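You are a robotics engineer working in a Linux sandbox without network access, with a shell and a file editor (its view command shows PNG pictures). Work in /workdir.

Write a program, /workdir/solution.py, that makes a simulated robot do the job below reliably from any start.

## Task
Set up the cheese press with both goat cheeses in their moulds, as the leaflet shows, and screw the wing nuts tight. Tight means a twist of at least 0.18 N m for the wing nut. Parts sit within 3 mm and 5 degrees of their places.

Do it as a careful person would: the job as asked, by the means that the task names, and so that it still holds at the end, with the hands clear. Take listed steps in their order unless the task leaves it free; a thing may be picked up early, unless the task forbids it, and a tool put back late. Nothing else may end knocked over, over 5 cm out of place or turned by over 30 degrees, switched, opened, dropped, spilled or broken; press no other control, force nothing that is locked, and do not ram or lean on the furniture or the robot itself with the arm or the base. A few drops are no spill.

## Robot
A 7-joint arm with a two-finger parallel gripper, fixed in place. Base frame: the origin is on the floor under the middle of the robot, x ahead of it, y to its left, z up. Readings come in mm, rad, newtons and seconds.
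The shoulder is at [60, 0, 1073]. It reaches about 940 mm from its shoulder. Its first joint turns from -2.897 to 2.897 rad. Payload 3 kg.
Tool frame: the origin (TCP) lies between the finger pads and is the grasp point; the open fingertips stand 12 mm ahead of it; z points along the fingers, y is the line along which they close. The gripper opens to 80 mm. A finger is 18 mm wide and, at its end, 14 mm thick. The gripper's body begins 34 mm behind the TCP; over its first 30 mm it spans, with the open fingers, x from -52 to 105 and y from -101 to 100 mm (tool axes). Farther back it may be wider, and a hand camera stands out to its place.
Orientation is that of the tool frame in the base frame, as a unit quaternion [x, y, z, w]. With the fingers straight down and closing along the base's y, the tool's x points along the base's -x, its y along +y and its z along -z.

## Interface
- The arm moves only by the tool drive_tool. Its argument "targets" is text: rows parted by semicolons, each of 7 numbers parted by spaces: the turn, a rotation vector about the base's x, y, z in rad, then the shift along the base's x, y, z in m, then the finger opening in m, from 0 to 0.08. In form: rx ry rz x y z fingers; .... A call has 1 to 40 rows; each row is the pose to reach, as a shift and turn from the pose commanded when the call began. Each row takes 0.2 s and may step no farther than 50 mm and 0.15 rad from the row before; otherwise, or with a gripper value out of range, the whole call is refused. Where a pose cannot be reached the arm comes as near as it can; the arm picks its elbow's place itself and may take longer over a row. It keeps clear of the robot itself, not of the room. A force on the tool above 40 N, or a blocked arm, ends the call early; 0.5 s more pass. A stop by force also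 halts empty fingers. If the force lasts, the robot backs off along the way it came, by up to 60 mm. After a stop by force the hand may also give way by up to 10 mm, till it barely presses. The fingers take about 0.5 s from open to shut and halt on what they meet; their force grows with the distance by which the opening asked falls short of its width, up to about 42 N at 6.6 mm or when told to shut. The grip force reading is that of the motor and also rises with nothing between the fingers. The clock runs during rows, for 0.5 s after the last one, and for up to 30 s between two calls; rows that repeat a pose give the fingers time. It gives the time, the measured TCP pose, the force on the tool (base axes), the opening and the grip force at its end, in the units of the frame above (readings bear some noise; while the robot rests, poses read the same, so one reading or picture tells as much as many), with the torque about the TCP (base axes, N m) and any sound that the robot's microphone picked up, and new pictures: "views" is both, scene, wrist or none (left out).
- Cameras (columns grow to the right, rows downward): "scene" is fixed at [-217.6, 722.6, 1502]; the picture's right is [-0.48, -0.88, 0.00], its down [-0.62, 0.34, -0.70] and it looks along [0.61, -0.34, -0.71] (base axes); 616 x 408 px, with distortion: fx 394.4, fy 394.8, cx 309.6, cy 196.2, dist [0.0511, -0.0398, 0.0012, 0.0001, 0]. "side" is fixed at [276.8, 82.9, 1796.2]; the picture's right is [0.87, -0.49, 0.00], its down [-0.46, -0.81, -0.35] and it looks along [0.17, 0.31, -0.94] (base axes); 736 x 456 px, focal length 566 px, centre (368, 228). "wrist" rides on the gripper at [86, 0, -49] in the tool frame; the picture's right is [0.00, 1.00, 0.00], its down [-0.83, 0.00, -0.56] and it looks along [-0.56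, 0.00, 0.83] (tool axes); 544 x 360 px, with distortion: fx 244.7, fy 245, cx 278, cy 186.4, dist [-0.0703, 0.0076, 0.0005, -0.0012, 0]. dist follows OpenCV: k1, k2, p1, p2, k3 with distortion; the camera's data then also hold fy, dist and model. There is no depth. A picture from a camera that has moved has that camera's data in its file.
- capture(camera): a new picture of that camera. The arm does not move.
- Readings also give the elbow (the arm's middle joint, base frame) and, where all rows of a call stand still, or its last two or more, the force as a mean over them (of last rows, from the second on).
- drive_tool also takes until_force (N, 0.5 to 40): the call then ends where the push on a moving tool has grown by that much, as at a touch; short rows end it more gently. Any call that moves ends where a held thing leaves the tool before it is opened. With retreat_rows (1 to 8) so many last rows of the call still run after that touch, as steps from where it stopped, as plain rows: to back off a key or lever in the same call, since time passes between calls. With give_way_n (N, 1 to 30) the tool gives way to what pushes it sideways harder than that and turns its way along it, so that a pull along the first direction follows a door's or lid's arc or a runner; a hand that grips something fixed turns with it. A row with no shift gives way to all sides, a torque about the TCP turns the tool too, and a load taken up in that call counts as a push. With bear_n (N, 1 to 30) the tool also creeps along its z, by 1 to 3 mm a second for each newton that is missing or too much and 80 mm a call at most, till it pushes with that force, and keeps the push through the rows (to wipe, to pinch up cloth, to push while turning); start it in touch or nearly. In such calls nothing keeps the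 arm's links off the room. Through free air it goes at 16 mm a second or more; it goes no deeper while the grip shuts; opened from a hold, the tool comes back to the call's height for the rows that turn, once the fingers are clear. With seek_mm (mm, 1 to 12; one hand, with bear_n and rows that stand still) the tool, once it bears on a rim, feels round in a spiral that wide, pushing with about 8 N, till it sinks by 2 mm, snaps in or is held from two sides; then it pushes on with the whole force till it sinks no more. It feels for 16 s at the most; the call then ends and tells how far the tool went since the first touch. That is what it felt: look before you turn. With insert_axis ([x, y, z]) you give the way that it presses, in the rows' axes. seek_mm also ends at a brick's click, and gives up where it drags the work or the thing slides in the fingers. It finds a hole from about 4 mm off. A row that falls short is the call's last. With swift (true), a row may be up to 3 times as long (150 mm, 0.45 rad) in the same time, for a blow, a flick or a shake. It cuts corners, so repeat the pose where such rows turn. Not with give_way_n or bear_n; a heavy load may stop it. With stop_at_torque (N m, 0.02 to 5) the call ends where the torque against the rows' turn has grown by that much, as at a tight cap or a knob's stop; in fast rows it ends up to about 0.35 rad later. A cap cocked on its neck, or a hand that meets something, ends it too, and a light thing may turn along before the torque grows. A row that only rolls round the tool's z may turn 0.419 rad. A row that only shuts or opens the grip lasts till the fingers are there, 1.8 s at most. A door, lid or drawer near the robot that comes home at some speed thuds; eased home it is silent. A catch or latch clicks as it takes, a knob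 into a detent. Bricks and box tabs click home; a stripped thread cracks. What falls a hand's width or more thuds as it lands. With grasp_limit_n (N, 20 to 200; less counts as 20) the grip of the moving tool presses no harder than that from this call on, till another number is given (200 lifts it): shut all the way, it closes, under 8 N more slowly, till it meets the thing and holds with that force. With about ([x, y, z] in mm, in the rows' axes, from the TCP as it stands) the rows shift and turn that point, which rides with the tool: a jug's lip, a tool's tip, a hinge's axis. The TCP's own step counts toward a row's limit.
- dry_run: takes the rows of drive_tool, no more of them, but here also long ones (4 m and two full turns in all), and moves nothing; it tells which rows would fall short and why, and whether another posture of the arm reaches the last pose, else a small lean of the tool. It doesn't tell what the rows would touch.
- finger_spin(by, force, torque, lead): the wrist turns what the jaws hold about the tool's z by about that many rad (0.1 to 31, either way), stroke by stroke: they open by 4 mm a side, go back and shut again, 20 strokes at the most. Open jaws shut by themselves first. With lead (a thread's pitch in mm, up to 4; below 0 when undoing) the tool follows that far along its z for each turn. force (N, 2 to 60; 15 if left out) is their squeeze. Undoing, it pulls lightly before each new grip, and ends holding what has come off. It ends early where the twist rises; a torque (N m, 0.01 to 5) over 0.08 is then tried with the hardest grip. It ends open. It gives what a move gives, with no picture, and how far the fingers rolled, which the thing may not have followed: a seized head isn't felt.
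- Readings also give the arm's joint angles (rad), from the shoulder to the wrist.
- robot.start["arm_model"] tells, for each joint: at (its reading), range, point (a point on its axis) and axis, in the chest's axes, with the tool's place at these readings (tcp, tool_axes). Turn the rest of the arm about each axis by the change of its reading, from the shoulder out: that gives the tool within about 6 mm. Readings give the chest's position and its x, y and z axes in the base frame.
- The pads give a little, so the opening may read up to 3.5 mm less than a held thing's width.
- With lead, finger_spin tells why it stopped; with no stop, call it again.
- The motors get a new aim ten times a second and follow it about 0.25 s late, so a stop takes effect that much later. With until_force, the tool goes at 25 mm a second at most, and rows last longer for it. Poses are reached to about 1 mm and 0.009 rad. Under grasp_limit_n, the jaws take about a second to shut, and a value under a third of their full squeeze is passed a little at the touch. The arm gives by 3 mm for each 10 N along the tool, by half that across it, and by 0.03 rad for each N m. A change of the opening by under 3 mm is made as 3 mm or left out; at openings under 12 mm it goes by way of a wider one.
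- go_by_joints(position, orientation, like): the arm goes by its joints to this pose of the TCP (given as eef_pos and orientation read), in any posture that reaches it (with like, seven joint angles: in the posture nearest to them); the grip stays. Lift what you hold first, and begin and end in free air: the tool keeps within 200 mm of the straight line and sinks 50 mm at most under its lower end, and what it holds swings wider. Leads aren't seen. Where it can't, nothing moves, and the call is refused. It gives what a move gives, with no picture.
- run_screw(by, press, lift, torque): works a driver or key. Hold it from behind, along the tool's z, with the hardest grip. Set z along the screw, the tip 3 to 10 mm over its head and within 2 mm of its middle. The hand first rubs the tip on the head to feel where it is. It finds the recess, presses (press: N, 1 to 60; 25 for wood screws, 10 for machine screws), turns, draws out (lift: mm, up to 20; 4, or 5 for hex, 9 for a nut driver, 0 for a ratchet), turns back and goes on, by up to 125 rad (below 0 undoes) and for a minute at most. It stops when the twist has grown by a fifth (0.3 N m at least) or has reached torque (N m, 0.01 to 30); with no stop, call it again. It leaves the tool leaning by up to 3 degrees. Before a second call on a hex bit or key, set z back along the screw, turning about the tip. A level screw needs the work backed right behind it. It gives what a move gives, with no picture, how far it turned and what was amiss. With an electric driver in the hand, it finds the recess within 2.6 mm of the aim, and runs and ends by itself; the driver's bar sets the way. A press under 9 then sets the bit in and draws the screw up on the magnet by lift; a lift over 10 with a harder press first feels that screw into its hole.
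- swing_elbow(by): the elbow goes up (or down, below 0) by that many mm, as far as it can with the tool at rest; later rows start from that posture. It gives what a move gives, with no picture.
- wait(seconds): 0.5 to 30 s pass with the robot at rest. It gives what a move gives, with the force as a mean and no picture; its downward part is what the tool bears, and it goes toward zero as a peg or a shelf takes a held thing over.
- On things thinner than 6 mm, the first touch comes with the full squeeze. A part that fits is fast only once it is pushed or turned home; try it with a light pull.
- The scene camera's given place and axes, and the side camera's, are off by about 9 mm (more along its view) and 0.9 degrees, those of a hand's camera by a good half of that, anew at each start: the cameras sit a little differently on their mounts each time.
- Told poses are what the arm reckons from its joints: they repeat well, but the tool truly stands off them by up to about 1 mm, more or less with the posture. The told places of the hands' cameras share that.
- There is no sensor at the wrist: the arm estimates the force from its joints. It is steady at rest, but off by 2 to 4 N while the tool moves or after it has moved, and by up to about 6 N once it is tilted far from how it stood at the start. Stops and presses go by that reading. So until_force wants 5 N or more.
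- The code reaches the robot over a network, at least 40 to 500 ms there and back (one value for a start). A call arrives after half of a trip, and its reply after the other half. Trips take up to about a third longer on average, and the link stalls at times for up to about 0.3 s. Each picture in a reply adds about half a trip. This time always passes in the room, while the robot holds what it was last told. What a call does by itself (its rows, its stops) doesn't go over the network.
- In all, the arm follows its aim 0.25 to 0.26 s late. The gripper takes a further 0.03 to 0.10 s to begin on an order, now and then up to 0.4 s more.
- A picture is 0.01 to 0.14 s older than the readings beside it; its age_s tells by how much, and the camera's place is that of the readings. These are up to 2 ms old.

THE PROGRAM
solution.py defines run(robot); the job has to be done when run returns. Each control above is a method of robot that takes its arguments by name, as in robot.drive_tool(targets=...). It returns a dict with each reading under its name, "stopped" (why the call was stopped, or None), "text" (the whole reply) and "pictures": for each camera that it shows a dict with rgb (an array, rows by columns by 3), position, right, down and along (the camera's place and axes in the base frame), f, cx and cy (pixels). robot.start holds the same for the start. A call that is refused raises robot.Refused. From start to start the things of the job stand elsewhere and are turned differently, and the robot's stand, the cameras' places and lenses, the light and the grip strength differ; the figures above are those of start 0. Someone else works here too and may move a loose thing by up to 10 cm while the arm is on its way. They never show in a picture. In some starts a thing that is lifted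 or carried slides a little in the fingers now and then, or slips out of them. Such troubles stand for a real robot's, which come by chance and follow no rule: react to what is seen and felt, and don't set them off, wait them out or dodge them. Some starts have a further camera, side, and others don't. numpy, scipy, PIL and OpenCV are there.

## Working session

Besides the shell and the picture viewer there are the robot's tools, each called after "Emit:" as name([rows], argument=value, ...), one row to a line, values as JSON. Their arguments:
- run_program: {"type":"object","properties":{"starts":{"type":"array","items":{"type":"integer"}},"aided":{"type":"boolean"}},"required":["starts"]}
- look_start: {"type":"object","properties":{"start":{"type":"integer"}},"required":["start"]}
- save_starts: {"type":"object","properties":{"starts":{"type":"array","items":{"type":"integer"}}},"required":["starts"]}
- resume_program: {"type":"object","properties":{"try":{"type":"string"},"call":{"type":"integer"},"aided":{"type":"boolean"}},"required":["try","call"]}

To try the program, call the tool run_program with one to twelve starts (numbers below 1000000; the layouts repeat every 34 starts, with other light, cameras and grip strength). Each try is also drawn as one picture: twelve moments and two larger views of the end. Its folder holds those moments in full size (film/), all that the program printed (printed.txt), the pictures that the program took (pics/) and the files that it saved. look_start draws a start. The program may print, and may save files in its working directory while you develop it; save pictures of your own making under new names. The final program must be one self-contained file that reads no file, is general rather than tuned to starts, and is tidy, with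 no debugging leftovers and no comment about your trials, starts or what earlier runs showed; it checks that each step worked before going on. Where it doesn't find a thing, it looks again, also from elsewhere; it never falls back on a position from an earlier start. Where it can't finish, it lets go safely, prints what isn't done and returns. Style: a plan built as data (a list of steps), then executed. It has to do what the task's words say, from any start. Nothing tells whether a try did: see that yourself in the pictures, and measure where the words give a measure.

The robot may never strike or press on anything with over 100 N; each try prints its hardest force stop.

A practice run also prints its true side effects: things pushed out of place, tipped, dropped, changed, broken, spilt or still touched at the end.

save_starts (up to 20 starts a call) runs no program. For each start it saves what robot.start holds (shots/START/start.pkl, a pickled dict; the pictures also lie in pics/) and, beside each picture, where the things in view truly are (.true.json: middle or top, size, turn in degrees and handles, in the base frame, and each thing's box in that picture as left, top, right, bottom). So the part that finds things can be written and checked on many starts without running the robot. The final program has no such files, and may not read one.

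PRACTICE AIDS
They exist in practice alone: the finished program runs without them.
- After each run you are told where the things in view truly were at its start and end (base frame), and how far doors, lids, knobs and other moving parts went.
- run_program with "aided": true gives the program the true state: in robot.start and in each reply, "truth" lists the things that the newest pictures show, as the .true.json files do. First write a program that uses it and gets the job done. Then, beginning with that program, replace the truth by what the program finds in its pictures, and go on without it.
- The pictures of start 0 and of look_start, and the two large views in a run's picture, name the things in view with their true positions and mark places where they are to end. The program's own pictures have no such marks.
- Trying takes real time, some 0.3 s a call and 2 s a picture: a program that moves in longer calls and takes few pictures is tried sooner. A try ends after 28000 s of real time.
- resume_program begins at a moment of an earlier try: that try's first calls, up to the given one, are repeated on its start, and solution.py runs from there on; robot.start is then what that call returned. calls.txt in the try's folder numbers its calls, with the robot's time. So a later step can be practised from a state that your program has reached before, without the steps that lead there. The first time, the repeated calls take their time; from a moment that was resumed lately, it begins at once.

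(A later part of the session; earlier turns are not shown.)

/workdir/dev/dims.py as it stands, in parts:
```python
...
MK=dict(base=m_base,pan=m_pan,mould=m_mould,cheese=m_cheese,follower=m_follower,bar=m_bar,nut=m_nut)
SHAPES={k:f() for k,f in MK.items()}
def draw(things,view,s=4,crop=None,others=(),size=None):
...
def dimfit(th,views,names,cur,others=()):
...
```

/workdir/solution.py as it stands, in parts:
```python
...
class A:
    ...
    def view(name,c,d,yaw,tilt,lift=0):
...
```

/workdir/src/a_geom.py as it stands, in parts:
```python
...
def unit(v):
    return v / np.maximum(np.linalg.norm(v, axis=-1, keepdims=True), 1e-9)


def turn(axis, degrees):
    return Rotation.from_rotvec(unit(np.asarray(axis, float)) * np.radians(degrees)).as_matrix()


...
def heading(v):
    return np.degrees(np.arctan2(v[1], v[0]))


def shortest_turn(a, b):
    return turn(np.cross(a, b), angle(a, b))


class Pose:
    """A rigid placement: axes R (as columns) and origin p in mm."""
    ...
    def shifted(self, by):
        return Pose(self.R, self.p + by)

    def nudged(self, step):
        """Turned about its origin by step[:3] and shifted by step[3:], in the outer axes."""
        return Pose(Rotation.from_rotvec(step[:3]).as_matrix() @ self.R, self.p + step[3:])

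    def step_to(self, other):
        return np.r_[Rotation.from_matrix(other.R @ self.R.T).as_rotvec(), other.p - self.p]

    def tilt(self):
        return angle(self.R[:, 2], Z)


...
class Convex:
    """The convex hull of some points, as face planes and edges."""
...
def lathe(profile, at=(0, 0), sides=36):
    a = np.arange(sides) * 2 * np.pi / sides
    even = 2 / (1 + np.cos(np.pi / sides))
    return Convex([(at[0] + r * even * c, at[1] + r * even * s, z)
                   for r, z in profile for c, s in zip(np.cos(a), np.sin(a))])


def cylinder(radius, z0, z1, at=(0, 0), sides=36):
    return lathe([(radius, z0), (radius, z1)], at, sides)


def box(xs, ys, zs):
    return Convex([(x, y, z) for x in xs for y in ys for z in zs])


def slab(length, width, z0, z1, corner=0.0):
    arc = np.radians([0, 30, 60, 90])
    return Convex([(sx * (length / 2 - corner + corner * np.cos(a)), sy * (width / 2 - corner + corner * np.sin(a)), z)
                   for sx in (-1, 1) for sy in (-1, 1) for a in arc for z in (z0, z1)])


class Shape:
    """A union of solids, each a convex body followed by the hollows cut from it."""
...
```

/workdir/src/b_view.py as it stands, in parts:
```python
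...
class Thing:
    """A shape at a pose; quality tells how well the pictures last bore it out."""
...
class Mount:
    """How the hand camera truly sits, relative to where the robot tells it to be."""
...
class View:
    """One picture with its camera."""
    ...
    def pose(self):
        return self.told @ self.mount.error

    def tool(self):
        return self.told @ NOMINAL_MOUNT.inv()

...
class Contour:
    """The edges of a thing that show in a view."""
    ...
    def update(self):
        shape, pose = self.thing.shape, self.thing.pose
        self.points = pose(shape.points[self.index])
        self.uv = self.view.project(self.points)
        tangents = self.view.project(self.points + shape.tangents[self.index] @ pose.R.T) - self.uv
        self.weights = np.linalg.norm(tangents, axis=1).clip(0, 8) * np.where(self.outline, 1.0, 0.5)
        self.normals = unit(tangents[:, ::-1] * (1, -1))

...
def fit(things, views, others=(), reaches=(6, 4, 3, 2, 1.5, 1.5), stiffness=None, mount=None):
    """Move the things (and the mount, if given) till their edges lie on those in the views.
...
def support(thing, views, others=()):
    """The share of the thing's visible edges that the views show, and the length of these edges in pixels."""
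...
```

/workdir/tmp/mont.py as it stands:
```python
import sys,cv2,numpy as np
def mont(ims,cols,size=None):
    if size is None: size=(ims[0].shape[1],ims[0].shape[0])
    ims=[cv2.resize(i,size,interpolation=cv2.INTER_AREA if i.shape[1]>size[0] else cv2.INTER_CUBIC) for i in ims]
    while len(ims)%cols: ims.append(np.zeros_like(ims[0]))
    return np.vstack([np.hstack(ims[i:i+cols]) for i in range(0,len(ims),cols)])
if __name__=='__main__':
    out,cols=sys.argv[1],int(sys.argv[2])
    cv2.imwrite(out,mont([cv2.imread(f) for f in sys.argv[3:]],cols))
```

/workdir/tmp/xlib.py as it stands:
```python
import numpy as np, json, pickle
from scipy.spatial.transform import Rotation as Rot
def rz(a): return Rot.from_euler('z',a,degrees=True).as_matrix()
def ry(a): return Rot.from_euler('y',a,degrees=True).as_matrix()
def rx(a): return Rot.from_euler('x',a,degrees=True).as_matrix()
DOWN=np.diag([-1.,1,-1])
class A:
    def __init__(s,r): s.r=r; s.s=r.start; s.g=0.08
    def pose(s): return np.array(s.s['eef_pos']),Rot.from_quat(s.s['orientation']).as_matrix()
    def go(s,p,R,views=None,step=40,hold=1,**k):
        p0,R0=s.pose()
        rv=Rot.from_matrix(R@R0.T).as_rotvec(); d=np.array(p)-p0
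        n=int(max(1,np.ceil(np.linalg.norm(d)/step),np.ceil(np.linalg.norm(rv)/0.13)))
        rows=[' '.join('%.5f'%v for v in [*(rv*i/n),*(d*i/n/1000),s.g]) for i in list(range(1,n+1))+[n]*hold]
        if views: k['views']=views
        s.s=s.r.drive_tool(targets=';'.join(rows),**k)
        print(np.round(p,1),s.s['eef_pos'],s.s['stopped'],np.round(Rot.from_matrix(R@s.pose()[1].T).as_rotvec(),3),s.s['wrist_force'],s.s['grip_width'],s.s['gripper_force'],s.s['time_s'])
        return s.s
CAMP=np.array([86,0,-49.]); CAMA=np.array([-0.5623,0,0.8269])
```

View /workdir/tmp/m1.png

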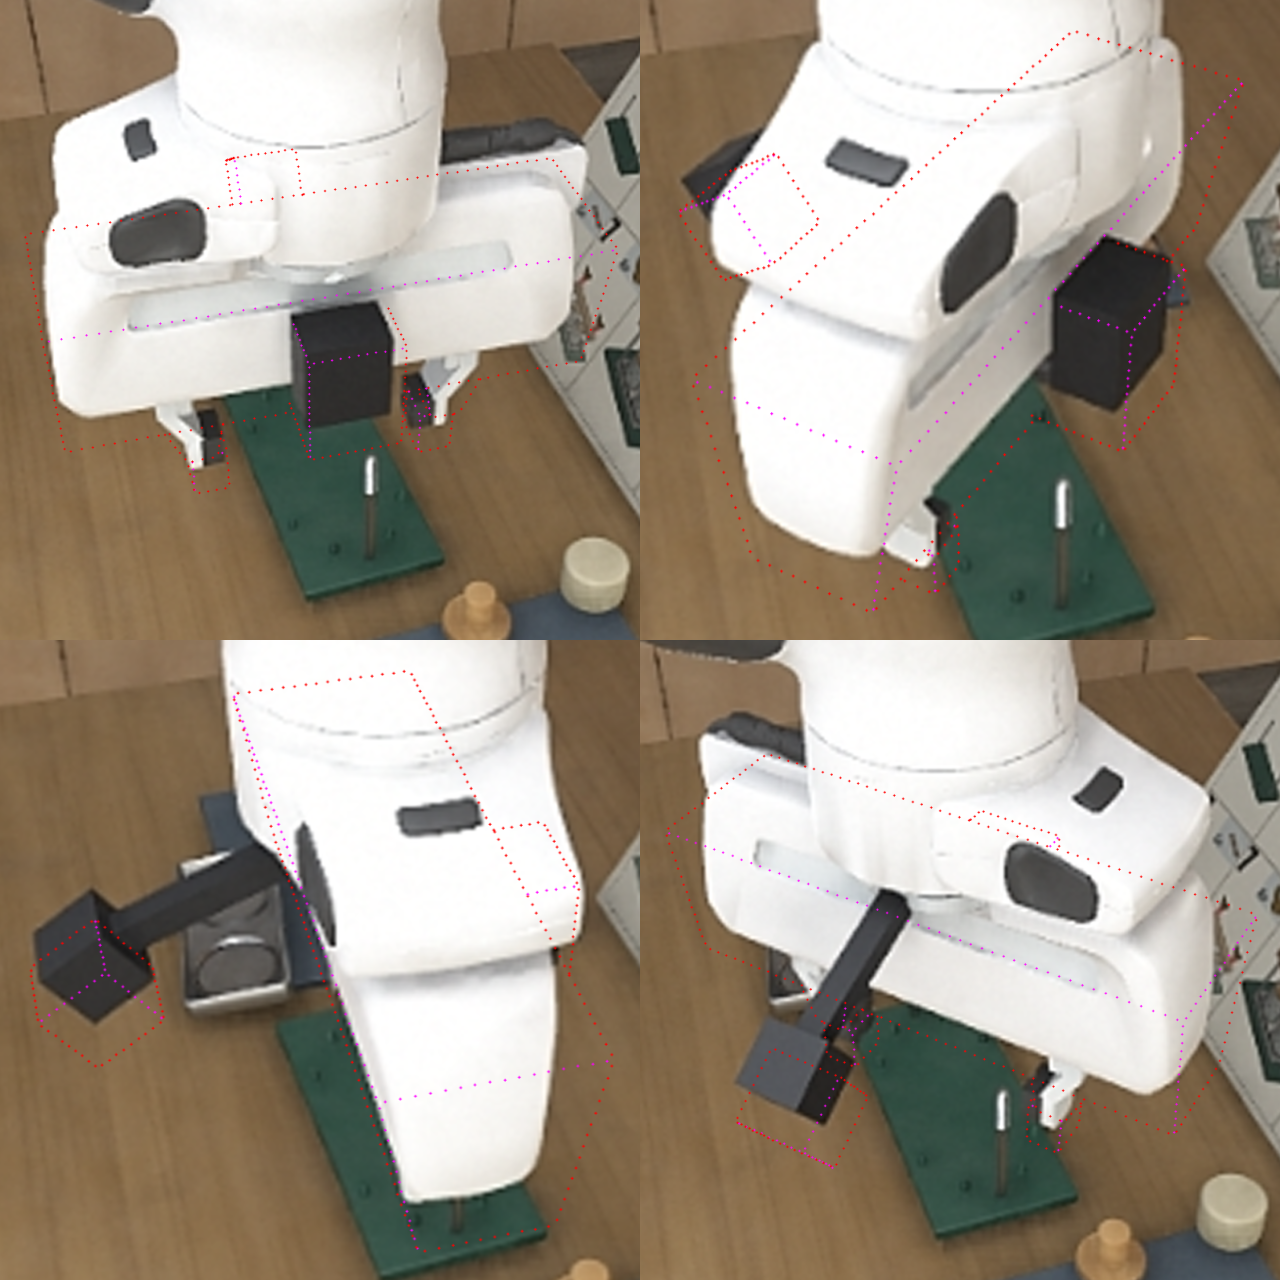

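```bash
cd /workdir; cat > dev/dims2.py <<'E'
exec(open('/workdir/dev/dims.py').read().split("if __name__")[0])
def hull(*parts): return Convex(np.vstack([p.corners for p in parts]))
def m_base(h=12,c=1.5,rx=102,rr=4,top=123.5,ch=1.2,px=88.5,py=22,qx=55,qy=44.5,pr=4,ph=6,pt=10):
    plate=hull(box((-120,120),(-55,55),(c,h-c)),box((c-120,120-c),(c-55,55-c),(0,h)))
    pegs=[[lathe([(pr,h),(pr,h+ph),(1,h+pt)],(a*x,b*y),12)] for a in(-1,1) for b in(-1,1) for x,y in((px,py),(qx,qy))]
    return Shape([[plate]]+[[lathe([(rr,h),(rr,top-ch),(rr-ch,top)],(s*rx,0),16)] for s in(-1,1)]+pegs,3)
def m_mould(ro=28,ri=25,h=55,c=1.2,d=2): return Shape([[lathe([(ro-c,0),(ro,c),(ro,h)]),cylinder(ri,0,h)]],3)
def m_follower(r=24,d=8,s=11,h=40,f=1.5,c=1.2): return Shape([[lathe([(r-c,0),(r,c),(r,d)])],[lathe([(s,d),(s,h-f),(s-f,h)],sides=24)]],3)
def m_leaf(w=210,y0=-96,run=135,top=265,t=3): return Shape([[Convex([(x,y,z) for x in(-w,w) for y,z in((y0,t*.5),(y0+t,0),(y0+run,top),(y0+run+t,top-t*.5))])]],10)
def m_mb(rx=60,rw=5,y0=73,y1=117): return Shape([[box((-130,130),(-125,125),(0,8))]]+[[box((s*rx-rw,s*rx+rw),(y0,y1),(8,16))] for s in(-1,1)],4)
def m_cb(): return Shape([[box((-95,95),(-115,115),(0,8))]],4)
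MK.update(base=m_base,mould=m_mould,follower=m_follower,leaf=m_leaf,mb=m_mb,cb=m_cb); SHAPES.update({k:f() for k,f in MK.items()})
D=pickle.load(open('/workdir/runs/004_start24/data.pkl','rb'))
M=Mount(); V=[View(r['pictures']['wrist'],M,80) for n,r in D if n!='hand']
M.error=Pose().nudged(pickle.load(open('/workdir/tmp/mount24.pkl','rb')))
base=Thing('base',Pose(turn(Z,-86),(532,-84,740)))
fit([base],V[:21],reaches=(3,2,2,1.5,1.5),mount=M); print(Pose().step_to(M.error),base.pose.p,base.pose.tilt())
for v,(n,r) in list(zip(V,D))[:21]:
    t=Thing('base',base.pose); fit([t],[v],reaches=(2,2,1.5,1.5),stiffness=[1e9]*3+[0]*3)
    print(t.pose.p-base.pose.p, np.array(r['eef_pos'])-v.tool().p, Rotation.from_matrix(Rotation.from_quat(r['orientation']).as_matrix()@v.tool().R.T).as_rotvec())
dimfit(base,V[:21:2],'h c rx rr top px py qx qy pr ph pt'.split(),{})
for t,v,n in [(Thing('mould',Pose(p=(533,289,748))),V[25:29],['ro','ri','h','c']),(Thing('follower',Pose(p=(596,-263,748))),V[37:41],['r','d','s','h','f','c'])]:
    fit([t],v,reaches=(4,3,2,2)); dimfit(t,v,n,{})
mb=Thing('mb',Pose(turn(Z,-90),(591,205,740))); bar=Thing('bar',Pose(turn(Z,-90),(686.3,205.3,756)))
dimfit(mb,V[25:33],['rx','rw','y0','y1'],{},[bar])
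lf=Thing('leaf',Pose(turn(Z,-88),(835,-60,740)))
vs=V[:11]
fit([lf],vs,reaches=(30,30,20,20,14,10,8,6,4,3),stiffness=[1e9,1e9,0,0,0,1e6]); print(lf.pose.p,support(lf,vs))
sc=View(pickle.load(open('/workdir/shots/24/start.pkl','rb'))['pictures']['scene'])
fit([base],[sc],reaches=(10,8,6,4,3),stiffness=[1e12]*6,mount=sc.mount)
dimfit(lf,vs+[sc],['w','run','top'],{})
cv2.imwrite('/workdir/tmp/m1.png',mont([draw([lf,mb,base],v,2,others=[bar]) for v in (V[0],V[3],V[30],sc)],2,(816,540)))
E
python3 dev/dims2.py
```

```text
[-0.006  0.002  0.003  2.835 -4.305  4.714] [532.365 -83.465 742.381] 0.2206632189818069
[ 0.543  0.015 -0.504] [-0.591 -0.019 -0.021] [0.001 0.001 0.001]
[-0.075  0.015 -0.301] [-0.438  0.193  0.202] [-0.    -0.001 -0.001]
[ 0.086 -0.014 -0.28 ] [-0.5   -0.141  0.117] [-0.001 -0.     0.003]
[ 0.027 -0.082  0.05 ] [-0.369 -0.286 -0.084] [-0.001 -0.001  0.002]
[-0.177  0.122  0.039] [-0.386 -0.28   0.05 ] [-0.    -0.002  0.002]
[-0.062  0.175 -0.106] [-0.72  -0.268  0.195] [ 0.001 -0.001  0.001]
[ 0.164 -0.132 -0.805] [-0.168  0.141  0.342] [-0.003 -0.002  0.003]
[-0.248 -0.116 -0.571] [-0.379  0.001  0.289] [ 0.    -0.001  0.001]
[-0.269  0.124 -0.449] [-0.344 -0.209  0.155] [-0.002 -0.001  0.   ]
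[ 0.021  0.2   -0.013] [-0.33  -0.102  0.109] [-0.001 -0.     0.003]
[ 0.297 -0.049 -0.462] [-0.509  0.012  0.183] [-0.     0.001  0.002]
[-0.131 -0.168  0.132] [-0.148 -0.255  0.163] [-0.     0.     0.001]
[ 0.395 -0.599 -0.279] [-0.472 -0.214  0.365] [-0.001  0.     0.001]
[ 0.075 -0.609 -0.228] [-0.653 -0.123  0.251] [-0.001 -0.002  0.002]
[-0.07  -0.315  0.058] [-0.449 -0.077  0.082] [-0.001 -0.     0.001]
[-0.016 -0.297  0.289] [-0.45   0.047 -0.079] [-0.001 -0.     0.001]
[ 0.046  0.497 -0.02 ] [-0.219 -0.284  0.133] [-0.002 -0.001  0.   ]
[ 0.376  0.219 -0.545] [-0.61  -0.073  0.06 ] [-0.002 -0.001  0.001]
[-0.302  0.304  0.225] [-0.376  0.107  0.183] [-0.001 -0.     0.002]
[0.214 0.632 0.628] [-0.646 -0.371  0.072] [-0.002  0.     0.001]
[ 0.402 -0.049 -0.863] [-0.456  0.178  0.521] [-0.002 -0.002  0.002]
base {'h': 11.26, 'c': 2.32, 'rx': 102.34, 'rr': 3.82, 'top': 119.79, 'ch': 1.2, 'px': 88.06, 'py': 22.08, 'qx': 54.97, 'qy': 44.06, 'pr': 3.96, 'ph': 3.58, 'pt': 7.88} centre [532.474 -83.38  803.704] tilt 0.2 sup 0.85
mould {'ro': 28.29, 'ri': 24.96, 'h': 52.63, 'c': -0.18, 'd': 2.0} centre [533.094 289.449 776.638] tilt 0.4 sup 0.82
follower {'r': 24.21, 'd': 8.61, 's': 10.95, 'h': 39.81, 'f': 1.69, 'c': 0.66} centre [ 596.44  -262.105  769.184] tilt 0.2 sup 0.87
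mb {'rx': 60.14, 'rw': 5.34, 'y0': 74.39, 'y1': 117.76} centre [591.077 205.129 747.651] tilt 0.2 sup 0.64
[849.688 -90.446 740.   ] (np.float64(0.8774596084612691), np.float64(3099.3222890818693))
leaf {'w': 210.63, 'y0': -96.0, 'run': 134.33, 'top': 266.32, 't': 3.0} centre [825.223 -89.745 873.094] tilt 2.2 sup 0.90
```

```bash
cd /workdir
cat > src/c_shapes.py <<'E'


# ---------------------------------------------------------------- the kit, in mm

TABLE_Z = 740.0
BOARD_H, BASE_H, ROD_X, ROD_TOP = 8.0, 14.0, 102.0, 123.5
FLOOR_H, SEAT_X = 2.0, 40.0
MOULD_H, CHEESE_H, FOLLOWER_H, BAR_H = 55.0, 34.0, 40.0, 14.0
SIDES = (-1, 1)
WING = [(9, 2.5), (17.2, 5.3), (23, 15), (22, 23.2), (15.2, 24), (9, 14.5)]


def base_shape():
    plate = Convex(np.vstack([box((-120, 120), (-55, 55), (2, BASE_H - 2)).corners,
                              box((-118, 118), (-53, 53), (0, BASE_H)).corners]))
    rods = [lathe([(3.9, BASE_H), (3.9, ROD_TOP - 2), (2.6, ROD_TOP - 0.5)], (s * ROD_X, 0), 12) for s in SIDES]
    pegs = [lathe([(4, BASE_H), (4, BASE_H + 3.5), (1, BASE_H + 7.5)], (a * x, b * y), 8)
            for a in SIDES for b in SIDES for x, y in ((88, 22), (55, 44))]
    return Shape([[piece] for piece in [plate] + rods + pegs], 4)


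SHAPES = {
    "base": base_shape(),
    "pan": Shape([[slab(166, 78, 0, 18, 4), slab(162, 74, FLOOR_H, 18, 2)]]
                 + [[cylinder(32, FLOOR_H, 6, (s * SEAT_X, 0)), cylinder(29.3, FLOOR_H, 6, (s * SEAT_X, 0))]
                    for s in SIDES], 4),
    "mould": Shape([[lathe([(26.5, 0), (28.1, 2), (28.1, MOULD_H)]), cylinder(25, 0, MOULD_H)]], 4),
    "cheese": Shape([[lathe([(20, 0), (22.1, 0.9), (23, 3), (23, CHEESE_H - 3), (22.1, CHEESE_H - 0.9),
                             (20, CHEESE_H)])]], 4),
    "follower": Shape([[lathe([(22.8, 0), (24.1, 1.8), (24.1, 9.3)])],
                       [lathe([(11, 9.3), (11, FOLLOWER_H - 1.5), (9.5, FOLLOWER_H)], sides=24)]], 3),
    "bar": Shape([[box((-118, 118), (-15, 15), (0, BAR_H))]
                  + [cylinder(4.75, 0, BAR_H, (s * ROD_X, 0), 16) for s in SIDES]], 4),
    "nut": Shape([[cylinder(9.4, 0, 13.2, sides=20), cylinder(4.4, 0, 13.2, sides=12)]]
                 + [[Convex([(s * x, y, z) for x, z in WING for y in (-1.9, 1.9)])] for s in SIDES], 2),
    "mould board": Shape([[box((-130, 130), (-125, 125), (0, BOARD_H))]]
                         + [[box((s * 60 - 5, s * 60 + 5), (74, 118), (BOARD_H, 16))] for s in SIDES], 6),
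    "curd board": Shape([[box((-95, 95), (-115, 115), (0, BOARD_H))]], 6),
    "leaflet": Shape([[Convex([(x, y, z) for x in (-210, 210)
                               for y, z in ((0, 1.5), (3, 0), (134, 266), (137, 264.5))])]], 12),
}
E
cat > src/e_arm.py <<'E'


# ---------------------------------------------------------------- the arm

DOWN = np.diag([-1.0, 1.0, -1.0])
OPEN = 80.0


class Setback(Exception):
    """A step did not go as it should; the text says what was seen or felt."""


class Kinematics:
    """Works out joint angles for many tool poses at once."""

    def __init__(self, start):
        model = start["arm_model"]
        chest = Pose(np.transpose(start["chest axes"]), start["chest position"])
        self.at, self.range = np.array(model["at"]), np.array(model["range"])
        self.points, self.axes = chest(model["point"]), unit(np.array(model["axis"])) @ chest.R.T
        self.tool = Pose(Rotation.from_quat(start["orientation"]).as_matrix(), start["eef_pos"])
        self.shoulder = self.points[0]

    def chain(self, q):
        R, p = np.tile(np.eye(3), (len(q), 1, 1)), np.zeros((len(q), 3))
        axes, points = [], []
        for axis, point, change in zip(self.axes, self.points, (q - self.at).T):
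            axes.append(R @ axis)
            points.append(R @ point + p)
            R = R @ Rotation.from_rotvec(change[:, None] * axis).as_matrix()
            p = points[-1] - R @ point
        return R @ self.tool.R, R @ self.tool.p + p, np.stack(axes, 1), np.stack(points, 1)

    def azimuth(self, p):
        return heading((p - self.shoulder).T)

    def upright_at(self, p, yaw=0.0):
        """Fingers straight down at p, with the camera toward the robot when yaw is 0."""
        return Pose(turn(Z, self.azimuth(np.asarray(p)) + yaw) @ DOWN, p)

    def solve(self, poses):
        """Joint angles with the elbow up, and how far they stay from their stops (below 0: out of reach)."""
        goal_R, goal_p = np.array([pose.R for pose in poses]), np.array([pose.p for pose in poses])
        q = np.tile([0.0, 0.5, 0.0, 1.8, 0.0, 0.85, 0.0], (len(poses), 1))
        q[:, 0] = np.radians(self.azimuth(goal_p))
        low, high = self.range.T.copy()
        low[3], middle = 0.5, self.range[6].mean()
        for i in range(24):
            R, p, axes, points = self.chain(q)
            miss = np.c_[(goal_p - p) / 400, Rotation.from_matrix(goal_R @ R.transpose(0, 2, 1)).as_rotvec()]
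            if i == 0:
                spin = goal_R.transpose(0, 2, 1) @ R
                q[:, 6] -= np.arctan2(spin[:, 1, 0] - spin[:, 0, 1], spin[:, 0, 0] + spin[:, 1, 1])
                continue
            rates = np.concatenate([np.cross(axes, p[:, None] - points) / 400, axes], 2)
            rates[:, 2] = 0
            step = rates @ np.linalg.solve(rates.transpose(0, 2, 1) @ rates + 0.05 * 0.7 ** i * np.eye(6), miss[..., None])
            q[:, :6] = (q[:, :6] + step[:, :6, 0].clip(-0.4, 0.4)).clip(low[:6], high[:6])
            q[:, 6] = (q[:, 6] + step[:, 6, 0] - middle + np.pi) % (2 * np.pi) + middle - np.pi
        error = np.linalg.norm(miss, axis=1)
        return q, np.where(error < 0.002, np.minimum(q - low, high - q).min(1), -error - 0.1)


class Hand:
    """Drives the tool and keeps its latest readings."""

    def __init__(self, robot):
        self.robot, self.arm, self.mount = robot, Kinematics(robot.start), Mount()
        self.opening, self.bias = OPEN, Pose()
        self.read(robot.start)

    def read(self, reply):
        self.reply, self.view = reply, None
        told = Pose(Rotation.from_quat(reply["orientation"]).as_matrix(), reply["eef_pos"])
        self.pose = Pose(self.bias.R @ told.R, told.p + self.bias.p)
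        self.width, self.force = reply["grip_width"], np.array(reply["wrist_force"])
        self.joints = np.array(reply["joint angles"])
        if "wrist" in (reply.get("pictures") or {}):
            self.see(reply["pictures"]["wrist"])

    def see(self, picture):
        """The camera's told place is finer than the tool's, so it also corrects the latter."""
        self.view = View(picture, self.mount, self.width)
        seen = self.view.tool()
        self.bias = self.bias.nudged(0.5 * self.pose.step_to(seen))
        self.pose = seen
        return self.view

    def look(self):
        return self.view or self.see(self.robot.capture(camera="wrist")["pictures"]["wrist"])

    def drive(self, poses, openings=None, **options):
        """Run through the poses, one a row, and tell why the robot stopped early, if it did."""
        openings = [self.opening] * len(poses) if openings is None else openings
        for first in range(0, len(poses), 40):
            rows = [np.r_[self.pose.step_to(pose) * (1, 1, 1, 1e-3, 1e-3, 1e-3), opening / 1000]
                    for pose, opening in zip(poses[first:first + 40], openings[first:])]
            extra = {k: v for k, v in options.items() if k != "views" or first + 40 >= len(poses)}
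            self.read(self.robot.drive_tool(targets=";".join(" ".join(f"{v:.6f}" for v in row) for row in rows), **extra))
            self.opening = openings[first + len(rows) - 1]
            if self.reply["stopped"]:
                break
        return self.reply["stopped"]

    def line(self, goal, pace=30.0, settle=1, **options):
        return self.drive(between(self.pose, goal, pace) + [goal] * settle, **options)

    def grip(self, opening, rows=2, **options):
        return self.drive([self.pose] * rows, [float(np.clip(opening, 0, OPEN))] * rows, **options)


def between(a, b, pace=30.0, twist=None, ease=False):
    """Poses along the straight way from a to b; twist is the roll about the tool's z, in degrees."""
    swing = shortest_turn(a.R[:, 2], b.R[:, 2])
    rest = (swing @ a.R).T @ b.R
    roll = heading(rest[:, 0])
    if twist is not None:
        roll += 360 * round((twist - roll) / 360)
    swing = Rotation.from_matrix(swing).as_rotvec()
    count = max(np.linalg.norm(b.p - a.p) / pace, np.hypot(np.linalg.norm(swing), np.radians(roll)) / 0.13, 1)
    speeds = np.ones(int(np.ceil(count)))
    if ease and count > 2:
        speeds = np.r_[0.4, speeds, 0.4]
    return [Pose(Rotation.from_rotvec(swing * t).as_matrix() @ a.R @ turn(Z, roll * t), a.p + (b.p - a.p) * t)
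            for t in np.cumsum(speeds) / speeds.sum()]
E
cat > build.sh <<'E'
#!/bin/bash
cd /workdir; cat src/[a-y]_*.py ${1:-src/z_run.py} > solution.py
E
chmod +x build.sh
cat > dev/lib.py <<'E'
import sys,pickle,glob,time; sys.path[:0]=['/workdir/dev','/workdir/tmp']
exec(compile(''.join(open(f).read() for f in sorted(glob.glob('/workdir/src/[a-y]_*.py'))),'all','exec'))
from mont import mont
np.set_printoptions(precision=3,suppress=True,linewidth=200)
def draw(things,view,s=4,crop=None,others=(),r=1):
    im=cv2.resize(view.rgb[...,::-1].astype(np.uint8),None,fx=s,fy=s,interpolation=cv2.INTER_CUBIC); al=[]
    for t in things:
        c=Contour(t,view,others); al.append(c.uv)
        for u,o in zip((c.uv+.5)*s-.5,c.outline): cv2.circle(im,(int(round(u[0])),int(round(u[1]))),r,(0,0,255) if o else (255,0,255),-1)
    if crop:
        al=np.vstack(al)
        if len(al)==0: return im[:100,:100]*0
        c=(al.min(0)+al.max(0))/2*s; h=int((al.max(0)-al.min(0)).max()*s/2+crop*s)
        im=cv2.getRectSubPix(im,(2*h,2*h),tuple(map(float,c)))
    return im
E
python3 - <<'E'
exec(open('/workdir/dev/lib.py').read())
st=pickle.load(open('/workdir/shots/24/start.pkl','rb')); K=Kinematics(st)
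D=[r for n,r in pickle.load(open('/workdir/runs/004_start24/data.pkl','rb')) if n!='hand']
q=np.array([r['joint angles'] for r in D]); R,p,_,_=K.chain(q)
print(abs(p-[r['eef_pos'] for r in D]).max(0))
P=[Pose(Rotation.from_quat(r['orientation']).as_matrix(),r['eef_pos']) for r in D]
t=time.time(); s,m=K.solve(P); print(time.time()-t)
for i in list(range(0,11,2))+[34,36,47,48,51,52,53,54]: print(i,q[i],s[i],round(m[i],3))
print(np.sort(m)[:8])
for z in(755,800):
  for tl in(0,10,20,30,40,50):
    rs=np.arange(700,920,2); s,m=K.solve([Pose(turn(Y,-tl)@DOWN,(60+r,0,z)) for r in rs]); print(z,tl,rs[m>0].max(),rs[m>0.1].max(),end=' | ')
  print()
E
```

```text
[0.832 1.264 0.906]
0.010431528091430664
0 [ 0.168 -0.323 -0.356  2.688 -0.162  0.757  0.12 ] [-0.175 -0.303  0.     2.69   0.     0.751  0.001] 0.347
2 [ 0.206  0.03  -0.318  2.236 -0.243  1.15  -0.593] [-0.11   0.03   0.     2.236 -0.253  1.153 -0.588] 0.801
4 [ 0.278  0.024 -0.183  2.306 -0.649  1.089 -0.916] [ 0.094  0.025  0.     2.304 -0.654  1.089 -0.913] 0.733
6 [ 0.211 -0.033 -0.386  2.304 -0.014  1.127  0.012] [-0.174 -0.031  0.     2.304 -0.003  1.125  0.003] 0.733
8 [ 0.201 -0.079 -0.323  2.414  0.211  0.805  1.484] [-0.124 -0.075  0.     2.414  0.244  0.809  1.461] 0.616
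10 [ 0.187 -0.22  -0.229  2.601 -0.07   0.754  0.979] [-0.037 -0.213  0.     2.601  0.003  0.753  0.924] 0.436
34 [-0.176  0.735 -0.236  1.649  0.218  0.785 -0.127] [-0.38   0.718  0.     1.654 -0.006  0.769  0.002] 1.01
36 [-0.318  1.234 -0.178  0.442  0.108  1.904 -0.241] [-0.363  1.208  0.     0.5   -0.047  1.884 -0.208] -0.124
47 [-0.353  0.869 -0.047  1.468 -0.463  1.124 -0.782] [-0.389  0.872  0.     1.461 -0.499  1.14  -0.764] 0.856
48 [-1.89   1.585  1.682  1.784 -1.566  1.574 -3.644] [-0.799  0.433  0.     1.887  0.098  0.738  1.877] 0.2
51 [-1.89   1.578  1.688  1.782 -1.557  1.578 -3.646] [-0.8    0.425  0.     1.886  0.1    0.746  1.876] 0.201
52 [-1.731  1.452  1.36   1.702 -1.548  1.391 -1.005] [-0.736  0.686  0.     1.8   -0.136  0.652 -1.595] 1.042
53 [-1.     1.454  0.892  0.482 -0.836  1.892  0.133] [-0.777  1.294  0.     0.596 -0.01   1.764 -0.025] 0.096
54 [-1.107  1.075  0.724  1.356 -1.08   1.431 -0.557] [-0.614  0.906  0.     1.406 -0.49   1.158 -0.781] 0.822
[-0.147 -0.124  0.096  0.102  0.2    0.201  0.201  0.201]
755 0 798 796 | 755 10 830 828 | 755 20 856 854 | 755 30 874 872 | 755 40 886 884 | 755 50 888 886 | 
800 0 804 802 | 800 10 836 834 | 800 20 864 862 | 800 30 884 882 | 800 40 898 896 | 800 50 902 902 | 
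```

```bash
cd /workdir; cat > src/f_room.py <<'E'


# ---------------------------------------------------------------- keeping clear

def shell(front, back, spacing):
    """Points on the skin of a block between two rectangles, each given as (x0, x1, y0, y1, z)."""
    front, back = np.array(front, float), np.array(back, float)
    depths = np.linspace(0, 1, int(abs(back[4] - front[4]) / spacing) + 2)
    points = []
    for t in depths:
        x0, x1, y0, y1, z = front + (back - front) * t
        points += [(x, y, z) for x in np.linspace(x0, x1, int((x1 - x0) / spacing) + 2)
                   for y in np.linspace(y0, y1, int((y1 - y0) / spacing) + 2)
                   if t in (0, 1) or x in (x0, x1) or y in (y0, y1)]
    return np.array(points)


FINGER_SKIN = np.vstack([shell((-9, 9, 0, 14, 12), (-9, 9, 0, 15, -6), 5),
                         shell((-10, 10, 4, 16, -8), (-10.5, 10.5, 2, 26, -34), 8)])
BODY_SKIN = np.vstack([shell((-20, 20, -101, 101, -34), (-31, 31, -102, 102, -100), 11),
                       shell((-52, -20, -17, 17, -40), (-52, -20, -17, 17, -85), 11),
                       shell((-34, 34, -102, 102, -105), (-45, 45, -95, 95, -150), 25),
                       shell((-45, 45, -45, 45, -105), (-55, 55, -55, 55, -260), 30),
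                       NOMINAL_MOUNT(shell((-14, 14, -14, 14, 1), (-14, 14, -14, 14, -27), 10)),
                       np.linspace((86, 0, -58), (30, 0, -88), 8)])
BALL = unit(np.array([(x, y, z) for x in (-1, 0, 1) for y in (-1, 0, 1) for z in (-1, 0) if x or y or z], float))


def placed(points, poses):
    return points @ np.array([pose.R.T for pose in poses]) + np.array([pose.p for pose in poses])[:, None]


class Relief:
    """The height of everything on the table. What is clear of it may also rise or sink there straight."""
    CELL = 1.5
    MARGINS = np.array([0, 1.5, 3, 4.5, 6, 9, 12, 18])

    def __init__(self, things, table_z):
        corners = np.vstack([[(600, 0, 0)]] + [t.pose(t.shape.corners) for t in things])[:, :2]
        self.origin = corners.min(0) - 30
        top = np.full(((corners.max(0) + 30 - self.origin) / self.CELL).astype(int), table_z, np.float32)
        for thing in things:
            for body, *_ in thing.shape.solids:
                cells = ((thing.pose(body.corners)[:, :2] - self.origin) / self.CELL).astype(int)
                window = tuple(slice(a, b + 2) for a, b in zip(cells.min(0), cells.max(0)))
                xy = np.moveaxis(np.mgrid[window], 0, -1) * self.CELL + self.origin
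                normals = body.planes[:, :3] @ thing.pose.R.T
                rest = xy @ normals[:, :2].T + (body.planes[:, 3] - normals @ thing.pose.p - 0.3)
                level = -rest / np.where(np.abs(normals[:, 2]) < 1e-6, 1e-6, normals[:, 2])
                roof = normals[:, 2] > -1e-6
                high, low = level[..., roof].min(-1), level[..., ~roof].max(-1)
                top[window] = np.maximum(top[window], np.where(high >= low, high - 0.3, 0))
        discs = [cv2.getStructuringElement(cv2.MORPH_ELLIPSE, (2 * round(m / self.CELL) + 1,) * 2) for m in self.MARGINS]
        self.tops = np.stack([cv2.dilate(top, disc) for disc in discs], -1)

    def heights(self, points):
        cells = np.rint((points[..., :2] - self.origin) / self.CELL).astype(int).clip(0, np.array(self.tops.shape[:2]) - 1)
        return self.tops[cells[..., 0], cells[..., 1]]

    def room(self, points, above=np.inf):
        """For each set of points, the widest margin that it keeps (-1 if none); upward, no more than above."""
        gaps = (points[..., 2:] - self.heights(points)).min(-2)
        return np.r_[-1, self.MARGINS][(gaps >= np.minimum(self.MARGINS, above).clip(0.7)).sum(-1)]

    def finger_room(self, poses, opening, above=1.2):
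        skin = FINGER_SKIN + Y * opening / 2
        return self.room(placed(np.vstack([skin, skin * (1, -1, 1)]), poses), above)

    def arm_room(self, arm, poses):
        """Joint angles for the poses, their distance from the stops, and the margin kept by hand and forearm."""
        joints, slack = arm.solve(poses)
        points = arm.chain(joints)[3]
        links = [points[:, 4:5] + (points[:, 3:4] - points[:, 4:5]) * t + BALL * 85 for t in (0, 0.3, 0.6)]
        return joints, slack, self.room(np.concatenate([placed(BODY_SKIN, poses)] + links, 1))


def route(hand, goal, relief, load=None, pace=35.0):
    """Poses that take the tool up, across and down to the goal, clear of everything; load: points it carries."""
    here = hand.pose
    change = np.degrees(hand.arm.solve([goal])[0][0] - hand.joints)
    twist = change[6] - change[0]
    middle = (here.p + goal.p) / 2
    inward = unit((hand.arm.shoulder - middle) * (1, 1, 0))
    lowest = max(here.p[2], goal.p[2])
    for rise, detour in sorted(((r, d) for r in (0, 25, 50, 80, 120, 170, 230, 300) for d in (0, 80, 160, -100)),
                               key=lambda way: way[0] + abs(way[1])):
        top, over = (pose.shifted(Z * (lowest + rise - pose.p[2])) for pose in (here, goal))
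        across = between(top, over, pace, twist, ease=True)
        bows = np.sin(np.linspace(0, np.pi, len(across) + 1)[1:]) * min(abs(detour), 8 * len(across)) * np.sign(detour)
        across = [pose.shifted(inward * bow) for pose, bow in zip(across, bows)]
        fine = [step for a, b in zip([top] + across, across) for step in between(a, b, 15)]
        joints, slack, room = relief.arm_room(hand.arm, fine)
        rooms = [room, relief.finger_room(fine, hand.opening, np.inf)]
        if load is not None:
            rooms.append(relief.room(placed(load, fine)))
        if slack.min() > 0.02 and np.min(rooms) >= 12 and np.abs(np.diff(joints, axis=0)).max(initial=0) < 1:
            up = between(here, top, pace, ease=True) if top.p[2] - here.p[2] > 1 else []
            down = between(over, goal, pace, ease=True) if over.p[2] - goal.p[2] > 1 else []
            return up + across + down
    return None


def viewpoint(arm, target, distance, yaw, lean):
    """The tool pose that aims the camera at the target; lean tips the fingers away from the robot."""
    R = turn(Z, arm.azimuth(target)) @ turn(Y, -lean) @ turn(Z, yaw) @ DOWN
    return Pose(R, target - R @ NOMINAL_MOUNT(Z * distance))
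E
cat > dev/collect.py <<'E'


def run(robot):
    import pickle
    hand = Hand(robot); data=[]; truth={}
    relief=Relief([],TABLE_Z+265)
    def shot(goal,name):
        way=route(hand,goal,relief,pace=42)
        if way is None: print('no way',name); return
        st=hand.drive(way+[goal],views='wrist')
        print(name,st,hand.pose.step_to(goal).round(3),hand.joints)
        data.append((name,hand.reply['pictures']['wrist'],hand.reply['truth']))
    hand.line(hand.pose.shifted(Z*(1100-hand.pose.p[2])))
    shot(hand.arm.upright_at(hand.arm.shoulder*(1,1,0)+turn(Z,15)@X*430+Z*1130),'first')
    b=[t for t in hand.reply['truth']+robot.start['truth'] if t['name']=='cheese press base'][0]
    B=Pose(turn(Z,b['yaw']),(*b['centre'][:2],TABLE_Z))
    zones=[B((u,v,0)) for u,v in((-290,40),(0,30),(270,50))]
    for yaw,lean,order in((0,0,1),(90,12,-1),(180,25,1)):
        for z in zones[::order]:
            for d in range(300,600,10):
                g=viewpoint(hand.arm,z,d,yaw,lean)
                if g.p[2]>1050: break
            shot(g,f'survey{yaw}')
    relief=Relief([Thing('base',B),Thing('leaflet',B@Pose(p=(0,180,0)))],TABLE_Z+70)
    for yaw,lean in((180,20),(90,0),(0,-10),(-90,0)):
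        shot(viewpoint(hand.arm,B((0,0,50)),220,yaw,lean),'close')
    pickle.dump(data,open('data.pkl','wb'))
E
./build.sh dev/collect.py
```

```text
(no output)
```

Emit:
run_program(starts=[4,6], aided=true)

```text
start 4: the program ran to its end; ended at 49 s after 15 calls; force stops 0; side effects: none; picture: runs/005_start4/film.png
truly, at the start (base frame, mm): cheese press base middle [602.0, -189.0, 802.0], turned -90.0 degrees; whey pan middle [550.0, 201.0, 757.0], turned -66.0 degrees; cheese mould middle [675.0, 222.0, 775.0], turned 86.0 degrees; fresh goat cheese middle [735.0, -513.0, 765.0], turned -98.0 degrees; wooden follower middle [654.0, -397.0, 768.0], turned -91.0 degrees; cheese mould middle [582.0, 41.0, 775.0], turned -109.0 degrees; fresh goat cheese middle [569.0, -485.0, 765.0], turned -91.0 degrees; wooden follower middle [661.0, -469.0, 768.0], turned 30.0 degrees; pressure bar middle [743.0, 56.0, 763.0], turned 93.0 degrees; wing nut middle [739.0, -395.0, 757.0], turned -16.0 degrees; wing nut middle [609.0, -551.0, 749.0], turned -81.0 degrees
truly, at the end (base frame, mm): cheese press base middle [602.0, -189.0, 802.0], turned -90.0 degrees; whey pan middle [550.0, 201.0, 757.0], turned -66.0 degrees; cheese mould middle [675.0, 222.0, 775.0], turned 86.0 degrees; fresh goat cheese middle [735.0, -513.0, 765.0], turned -98.0 degrees; wooden follower middle [654.0, -397.0, 768.0], turned -91.0 degrees; cheese mould middle [582.0, 41.0, 775.0], turned -109.0 degrees; fresh goat cheese middle [569.0, -485.0, 765.0], turned -91.0 degrees; wooden follower middle [661.0, -469.0, 768.0], turned 30.0 degrees; pressure bar middle [743.0, 56.0, 763.0], turned 93.0 degrees; wing nut middle [739.0, -395.0, 757.0],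 turned -16.0 degrees; wing nut middle [609.0, -551.0, 749.0], turned -81.0 degrees; cheese press leaflet middle [903.0, -169.0, 873.0], turned -86.0 degrees; mould board middle [645.0, 108.0, 748.0], turned -89.0 degrees; curd board middle [645.0, -442.0, 744.0], turned -91.0 degrees
first None [ 0.004  0.     0.004  0.189 -0.042 -0.316] [-0.724 -0.621  0.824  2.307  0.452  1.312 -0.386]
survey0 None [-0.009 -0.002 -0.003  0.574  0.929 -0.4  ] [-0.782 -0.541  0.878  2.452  0.471  1.103 -0.38 ]
survey0 None [ 0.004  0.002 -0.    -0.493 -0.26   0.415] [-1.117 -0.414  0.754  2.431  0.323  1.04  -0.255]
survey0 None [-0.    -0.006 -0.004  0.217  0.478  0.592] [-1.335  0.178  0.712  1.936 -0.134  1.079  0.089]
survey90 None [-0.005  0.003  0.004 -0.731 -0.396 -0.302] [-1.588  0.513  0.82   1.635 -0.391  0.96  -1.587]
survey90 None [ 0.    -0.     0.002  0.403 -0.68  -0.262] [-1.806 -0.096  1.157  2.21   0.22   0.782 -2.035]
survey90 None [ 0.    -0.004 -0.006 -0.796  0.008 -0.005] [-1.496 -0.253  1.3    2.229  0.435  0.829 -2.201]
survey180 None [-0.001  0.     0.006  0.657  0.015 -0.737] [-1.190e+00  3.000e-03  1.361e+00  2.269e+00 -1.000e-02  4.350e-01
 -3.129e+00]
survey180 None [-0.001  0.004 -0.004  0.205  0.669  0.824] [-1.384  0.077  1.065  2.227 -0.133  0.44  -3.054]
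survey180 None [-0.003 -0.001 -0.002 -0.153 -0.619 -0.202] [-1.203  0.552  0.653  1.602 -0.49   0.688 -2.861]
close None [ 0.    -0.001  0.002 -0.025  0.142 -0.205] [-1.21   0.26   0.815  2.372 -0.578  0.281 -2.717]
close None [ 0.001  0.     0.002 -0.117 -0.096  0.206] [-0.956  0.326  0.569  2.11  -0.251  0.768 -1.463]
close None [-0.003  0.002 -0.001  0.318  0.167  0.338] [-0.698  0.325  0.38   2.023 -0.136  0.993  0.091]
close None [-0.004 -0.006 -0.001 -0.043  0.316 -0.183] [-0.476  0.284  0.211  2.108 -0.082  0.761  1.689]

start 6: the program ran to its end; ended at 49 s after 15 calls; force stops 0; side effects: none; picture: runs/005_start6/film.png
truly, at the start (base frame, mm): cheese press base middle [585.0, 325.0, 802.0], turned -44.0 degrees; whey pan middle [286.0, 506.0, 756.0], turned 174.0 degrees; cheese mould middle [350.0, 667.0, 775.0], turned 58.0 degrees; fresh goat cheese middle [766.0, 194.0, 765.0], turned 38.0 degrees; wooden follower middle [930.0, 166.0, 766.0], turned 56.0 degrees; cheese mould middle [519.0, 502.0, 775.0], turned -31.0 degrees; fresh goat cheese middle [768.0, 89.0, 765.0], turned -45.0 degrees; wooden follower middle [868.0, 121.0, 768.0], turned -17.0 degrees; pressure bar middle [481.0, 630.0, 763.0], turned -45.0 degrees; wing nut middle [801.0, 299.0, 757.0], turned 124.0 degrees; wing nut middle [722.0, 258.0, 750.0], turned -146.0 degrees; mould board middle [414.0, 563.0, 748.0], turned -45.0 degrees
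truly, at the end (base frame, mm): cheese press base middle [585.0, 325.0, 802.0], turned -44.0 degrees; whey pan middle [286.0, 506.0, 756.0], turned 174.0 degrees; cheese mould middle [350.0, 667.0, 775.0], turned 58.0 degrees; fresh goat cheese middle [766.0, 194.0, 765.0], turned 38.0 degrees; wooden follower middle [930.0, 166.0, 766.0], turned 56.0 degrees; cheese mould middle [519.0, 502.0, 775.0], turned -31.0 degrees; fresh goat cheese middle [768.0, 89.0, 765.0], turned -45.0 degrees; wooden follower middle [868.0, 121.0, 768.0], turned -17.0 degrees; pressure bar middle [481.0, 630.0, 763.0], turned -45.0 degrees; wing nut middle [801.0, 299.0, 757.0], turned 124.0 degrees; wing nut middle [722.0, 258.0, 750.0], turned -146.0 degrees; cheese press leaflet middle [750.0, 574.0, 873.0], turned -47.0 degrees; mould board middle [414.0, 563.0, 748.0], turned -45.0 degrees; curd board middle [789.0, 174.0, 744.0], turned -45.0 degrees
first None [-0.001 -0.001  0.001 -0.082  0.654 -0.034] [ 0.749 -0.436 -0.428  2.323 -0.185  1.227  0.159]
survey0 None [ 0.001  0.006  0.001  0.327 -0.568  0.029] [ 1.107 -0.147 -0.087  2.281 -0.021  1.005  0.017]
survey0 None [-0.006 -0.    -0.    -0.046  0.7   -0.12 ] [ 0.853 -0.175 -0.281  2.304 -0.049  1.005  0.037]
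survey0 None [-0.001 -0.001 -0.002 -0.22  -0.648  0.591] [ 0.702  0.239 -0.515  1.836  0.133  1.103 -0.089]
survey90 None [ 5.000e-03  4.000e-03  1.000e-03 -9.250e-01  1.197e+00 -3.550e-01] [ 0.229  0.475 -0.3    1.522  0.223  0.967 -1.932]
survey90 None [ 1.000e-03  4.000e-03 -2.000e-03  5.620e-01 -1.324e+00  3.730e-01] [ 0.428  0.082 -0.154  2.065  0.099  0.796 -1.927]
survey90 None [ 0.002 -0.004  0.008 -0.788  0.177  0.13 ] [ 0.634  0.103  0.093  2.033  0.07   0.81  -1.895]
survey180 None [ 3.000e-03  3.000e-03  1.000e-03  3.200e-02 -1.315e+00 -1.116e+00] [ 0.806  0.178  0.215  2.037 -0.08   0.496 -3.084]
survey180 None [ 0.    -0.003 -0.007 -0.307  0.641  0.27 ] [ 0.522  0.155  0.042  2.068  0.     0.487 -3.15 ]
survey180 None [ 0.003  0.004  0.     0.202  0.269 -0.098] [ 0.318  0.536 -0.113  1.503  0.084  0.67  -3.189]
close None [-0.006 -0.004  0.005 -0.545  0.114  0.007] [ 0.555  0.265  0.     2.253  0.023  0.278 -3.154]
close None [ 0.00e+00 -1.00e-03 -2.00e-03  9.91e-01  1.11e+00  9.03e-01] [ 0.749  0.396 -0.271  1.946  0.143  0.819 -1.728]
close None [-0.     0.002 -0.002  0.917 -0.997 -0.18 ] [ 0.993  0.469 -0.487  1.834  0.237  1.077 -0.155]
close None [ 0.     0.006 -0.001 -0.701 -0.522 -0.133] [ 1.307  0.511 -0.752  1.927  0.449  0.873  1.34 ]
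```

```bash
cd /workdir; sed -i "s/        print(name,st,hand.pose.step_to(goal).round(3),hand.joints)/        if st: print(name,st)/" dev/collect.py; sed -i 's/twist = change\[6\] - change\[0\]/twist = change[6] - change[0] - change[2]/' src/f_room.py; ./build.sh dev/collect.py
```

```text
(no output)
```

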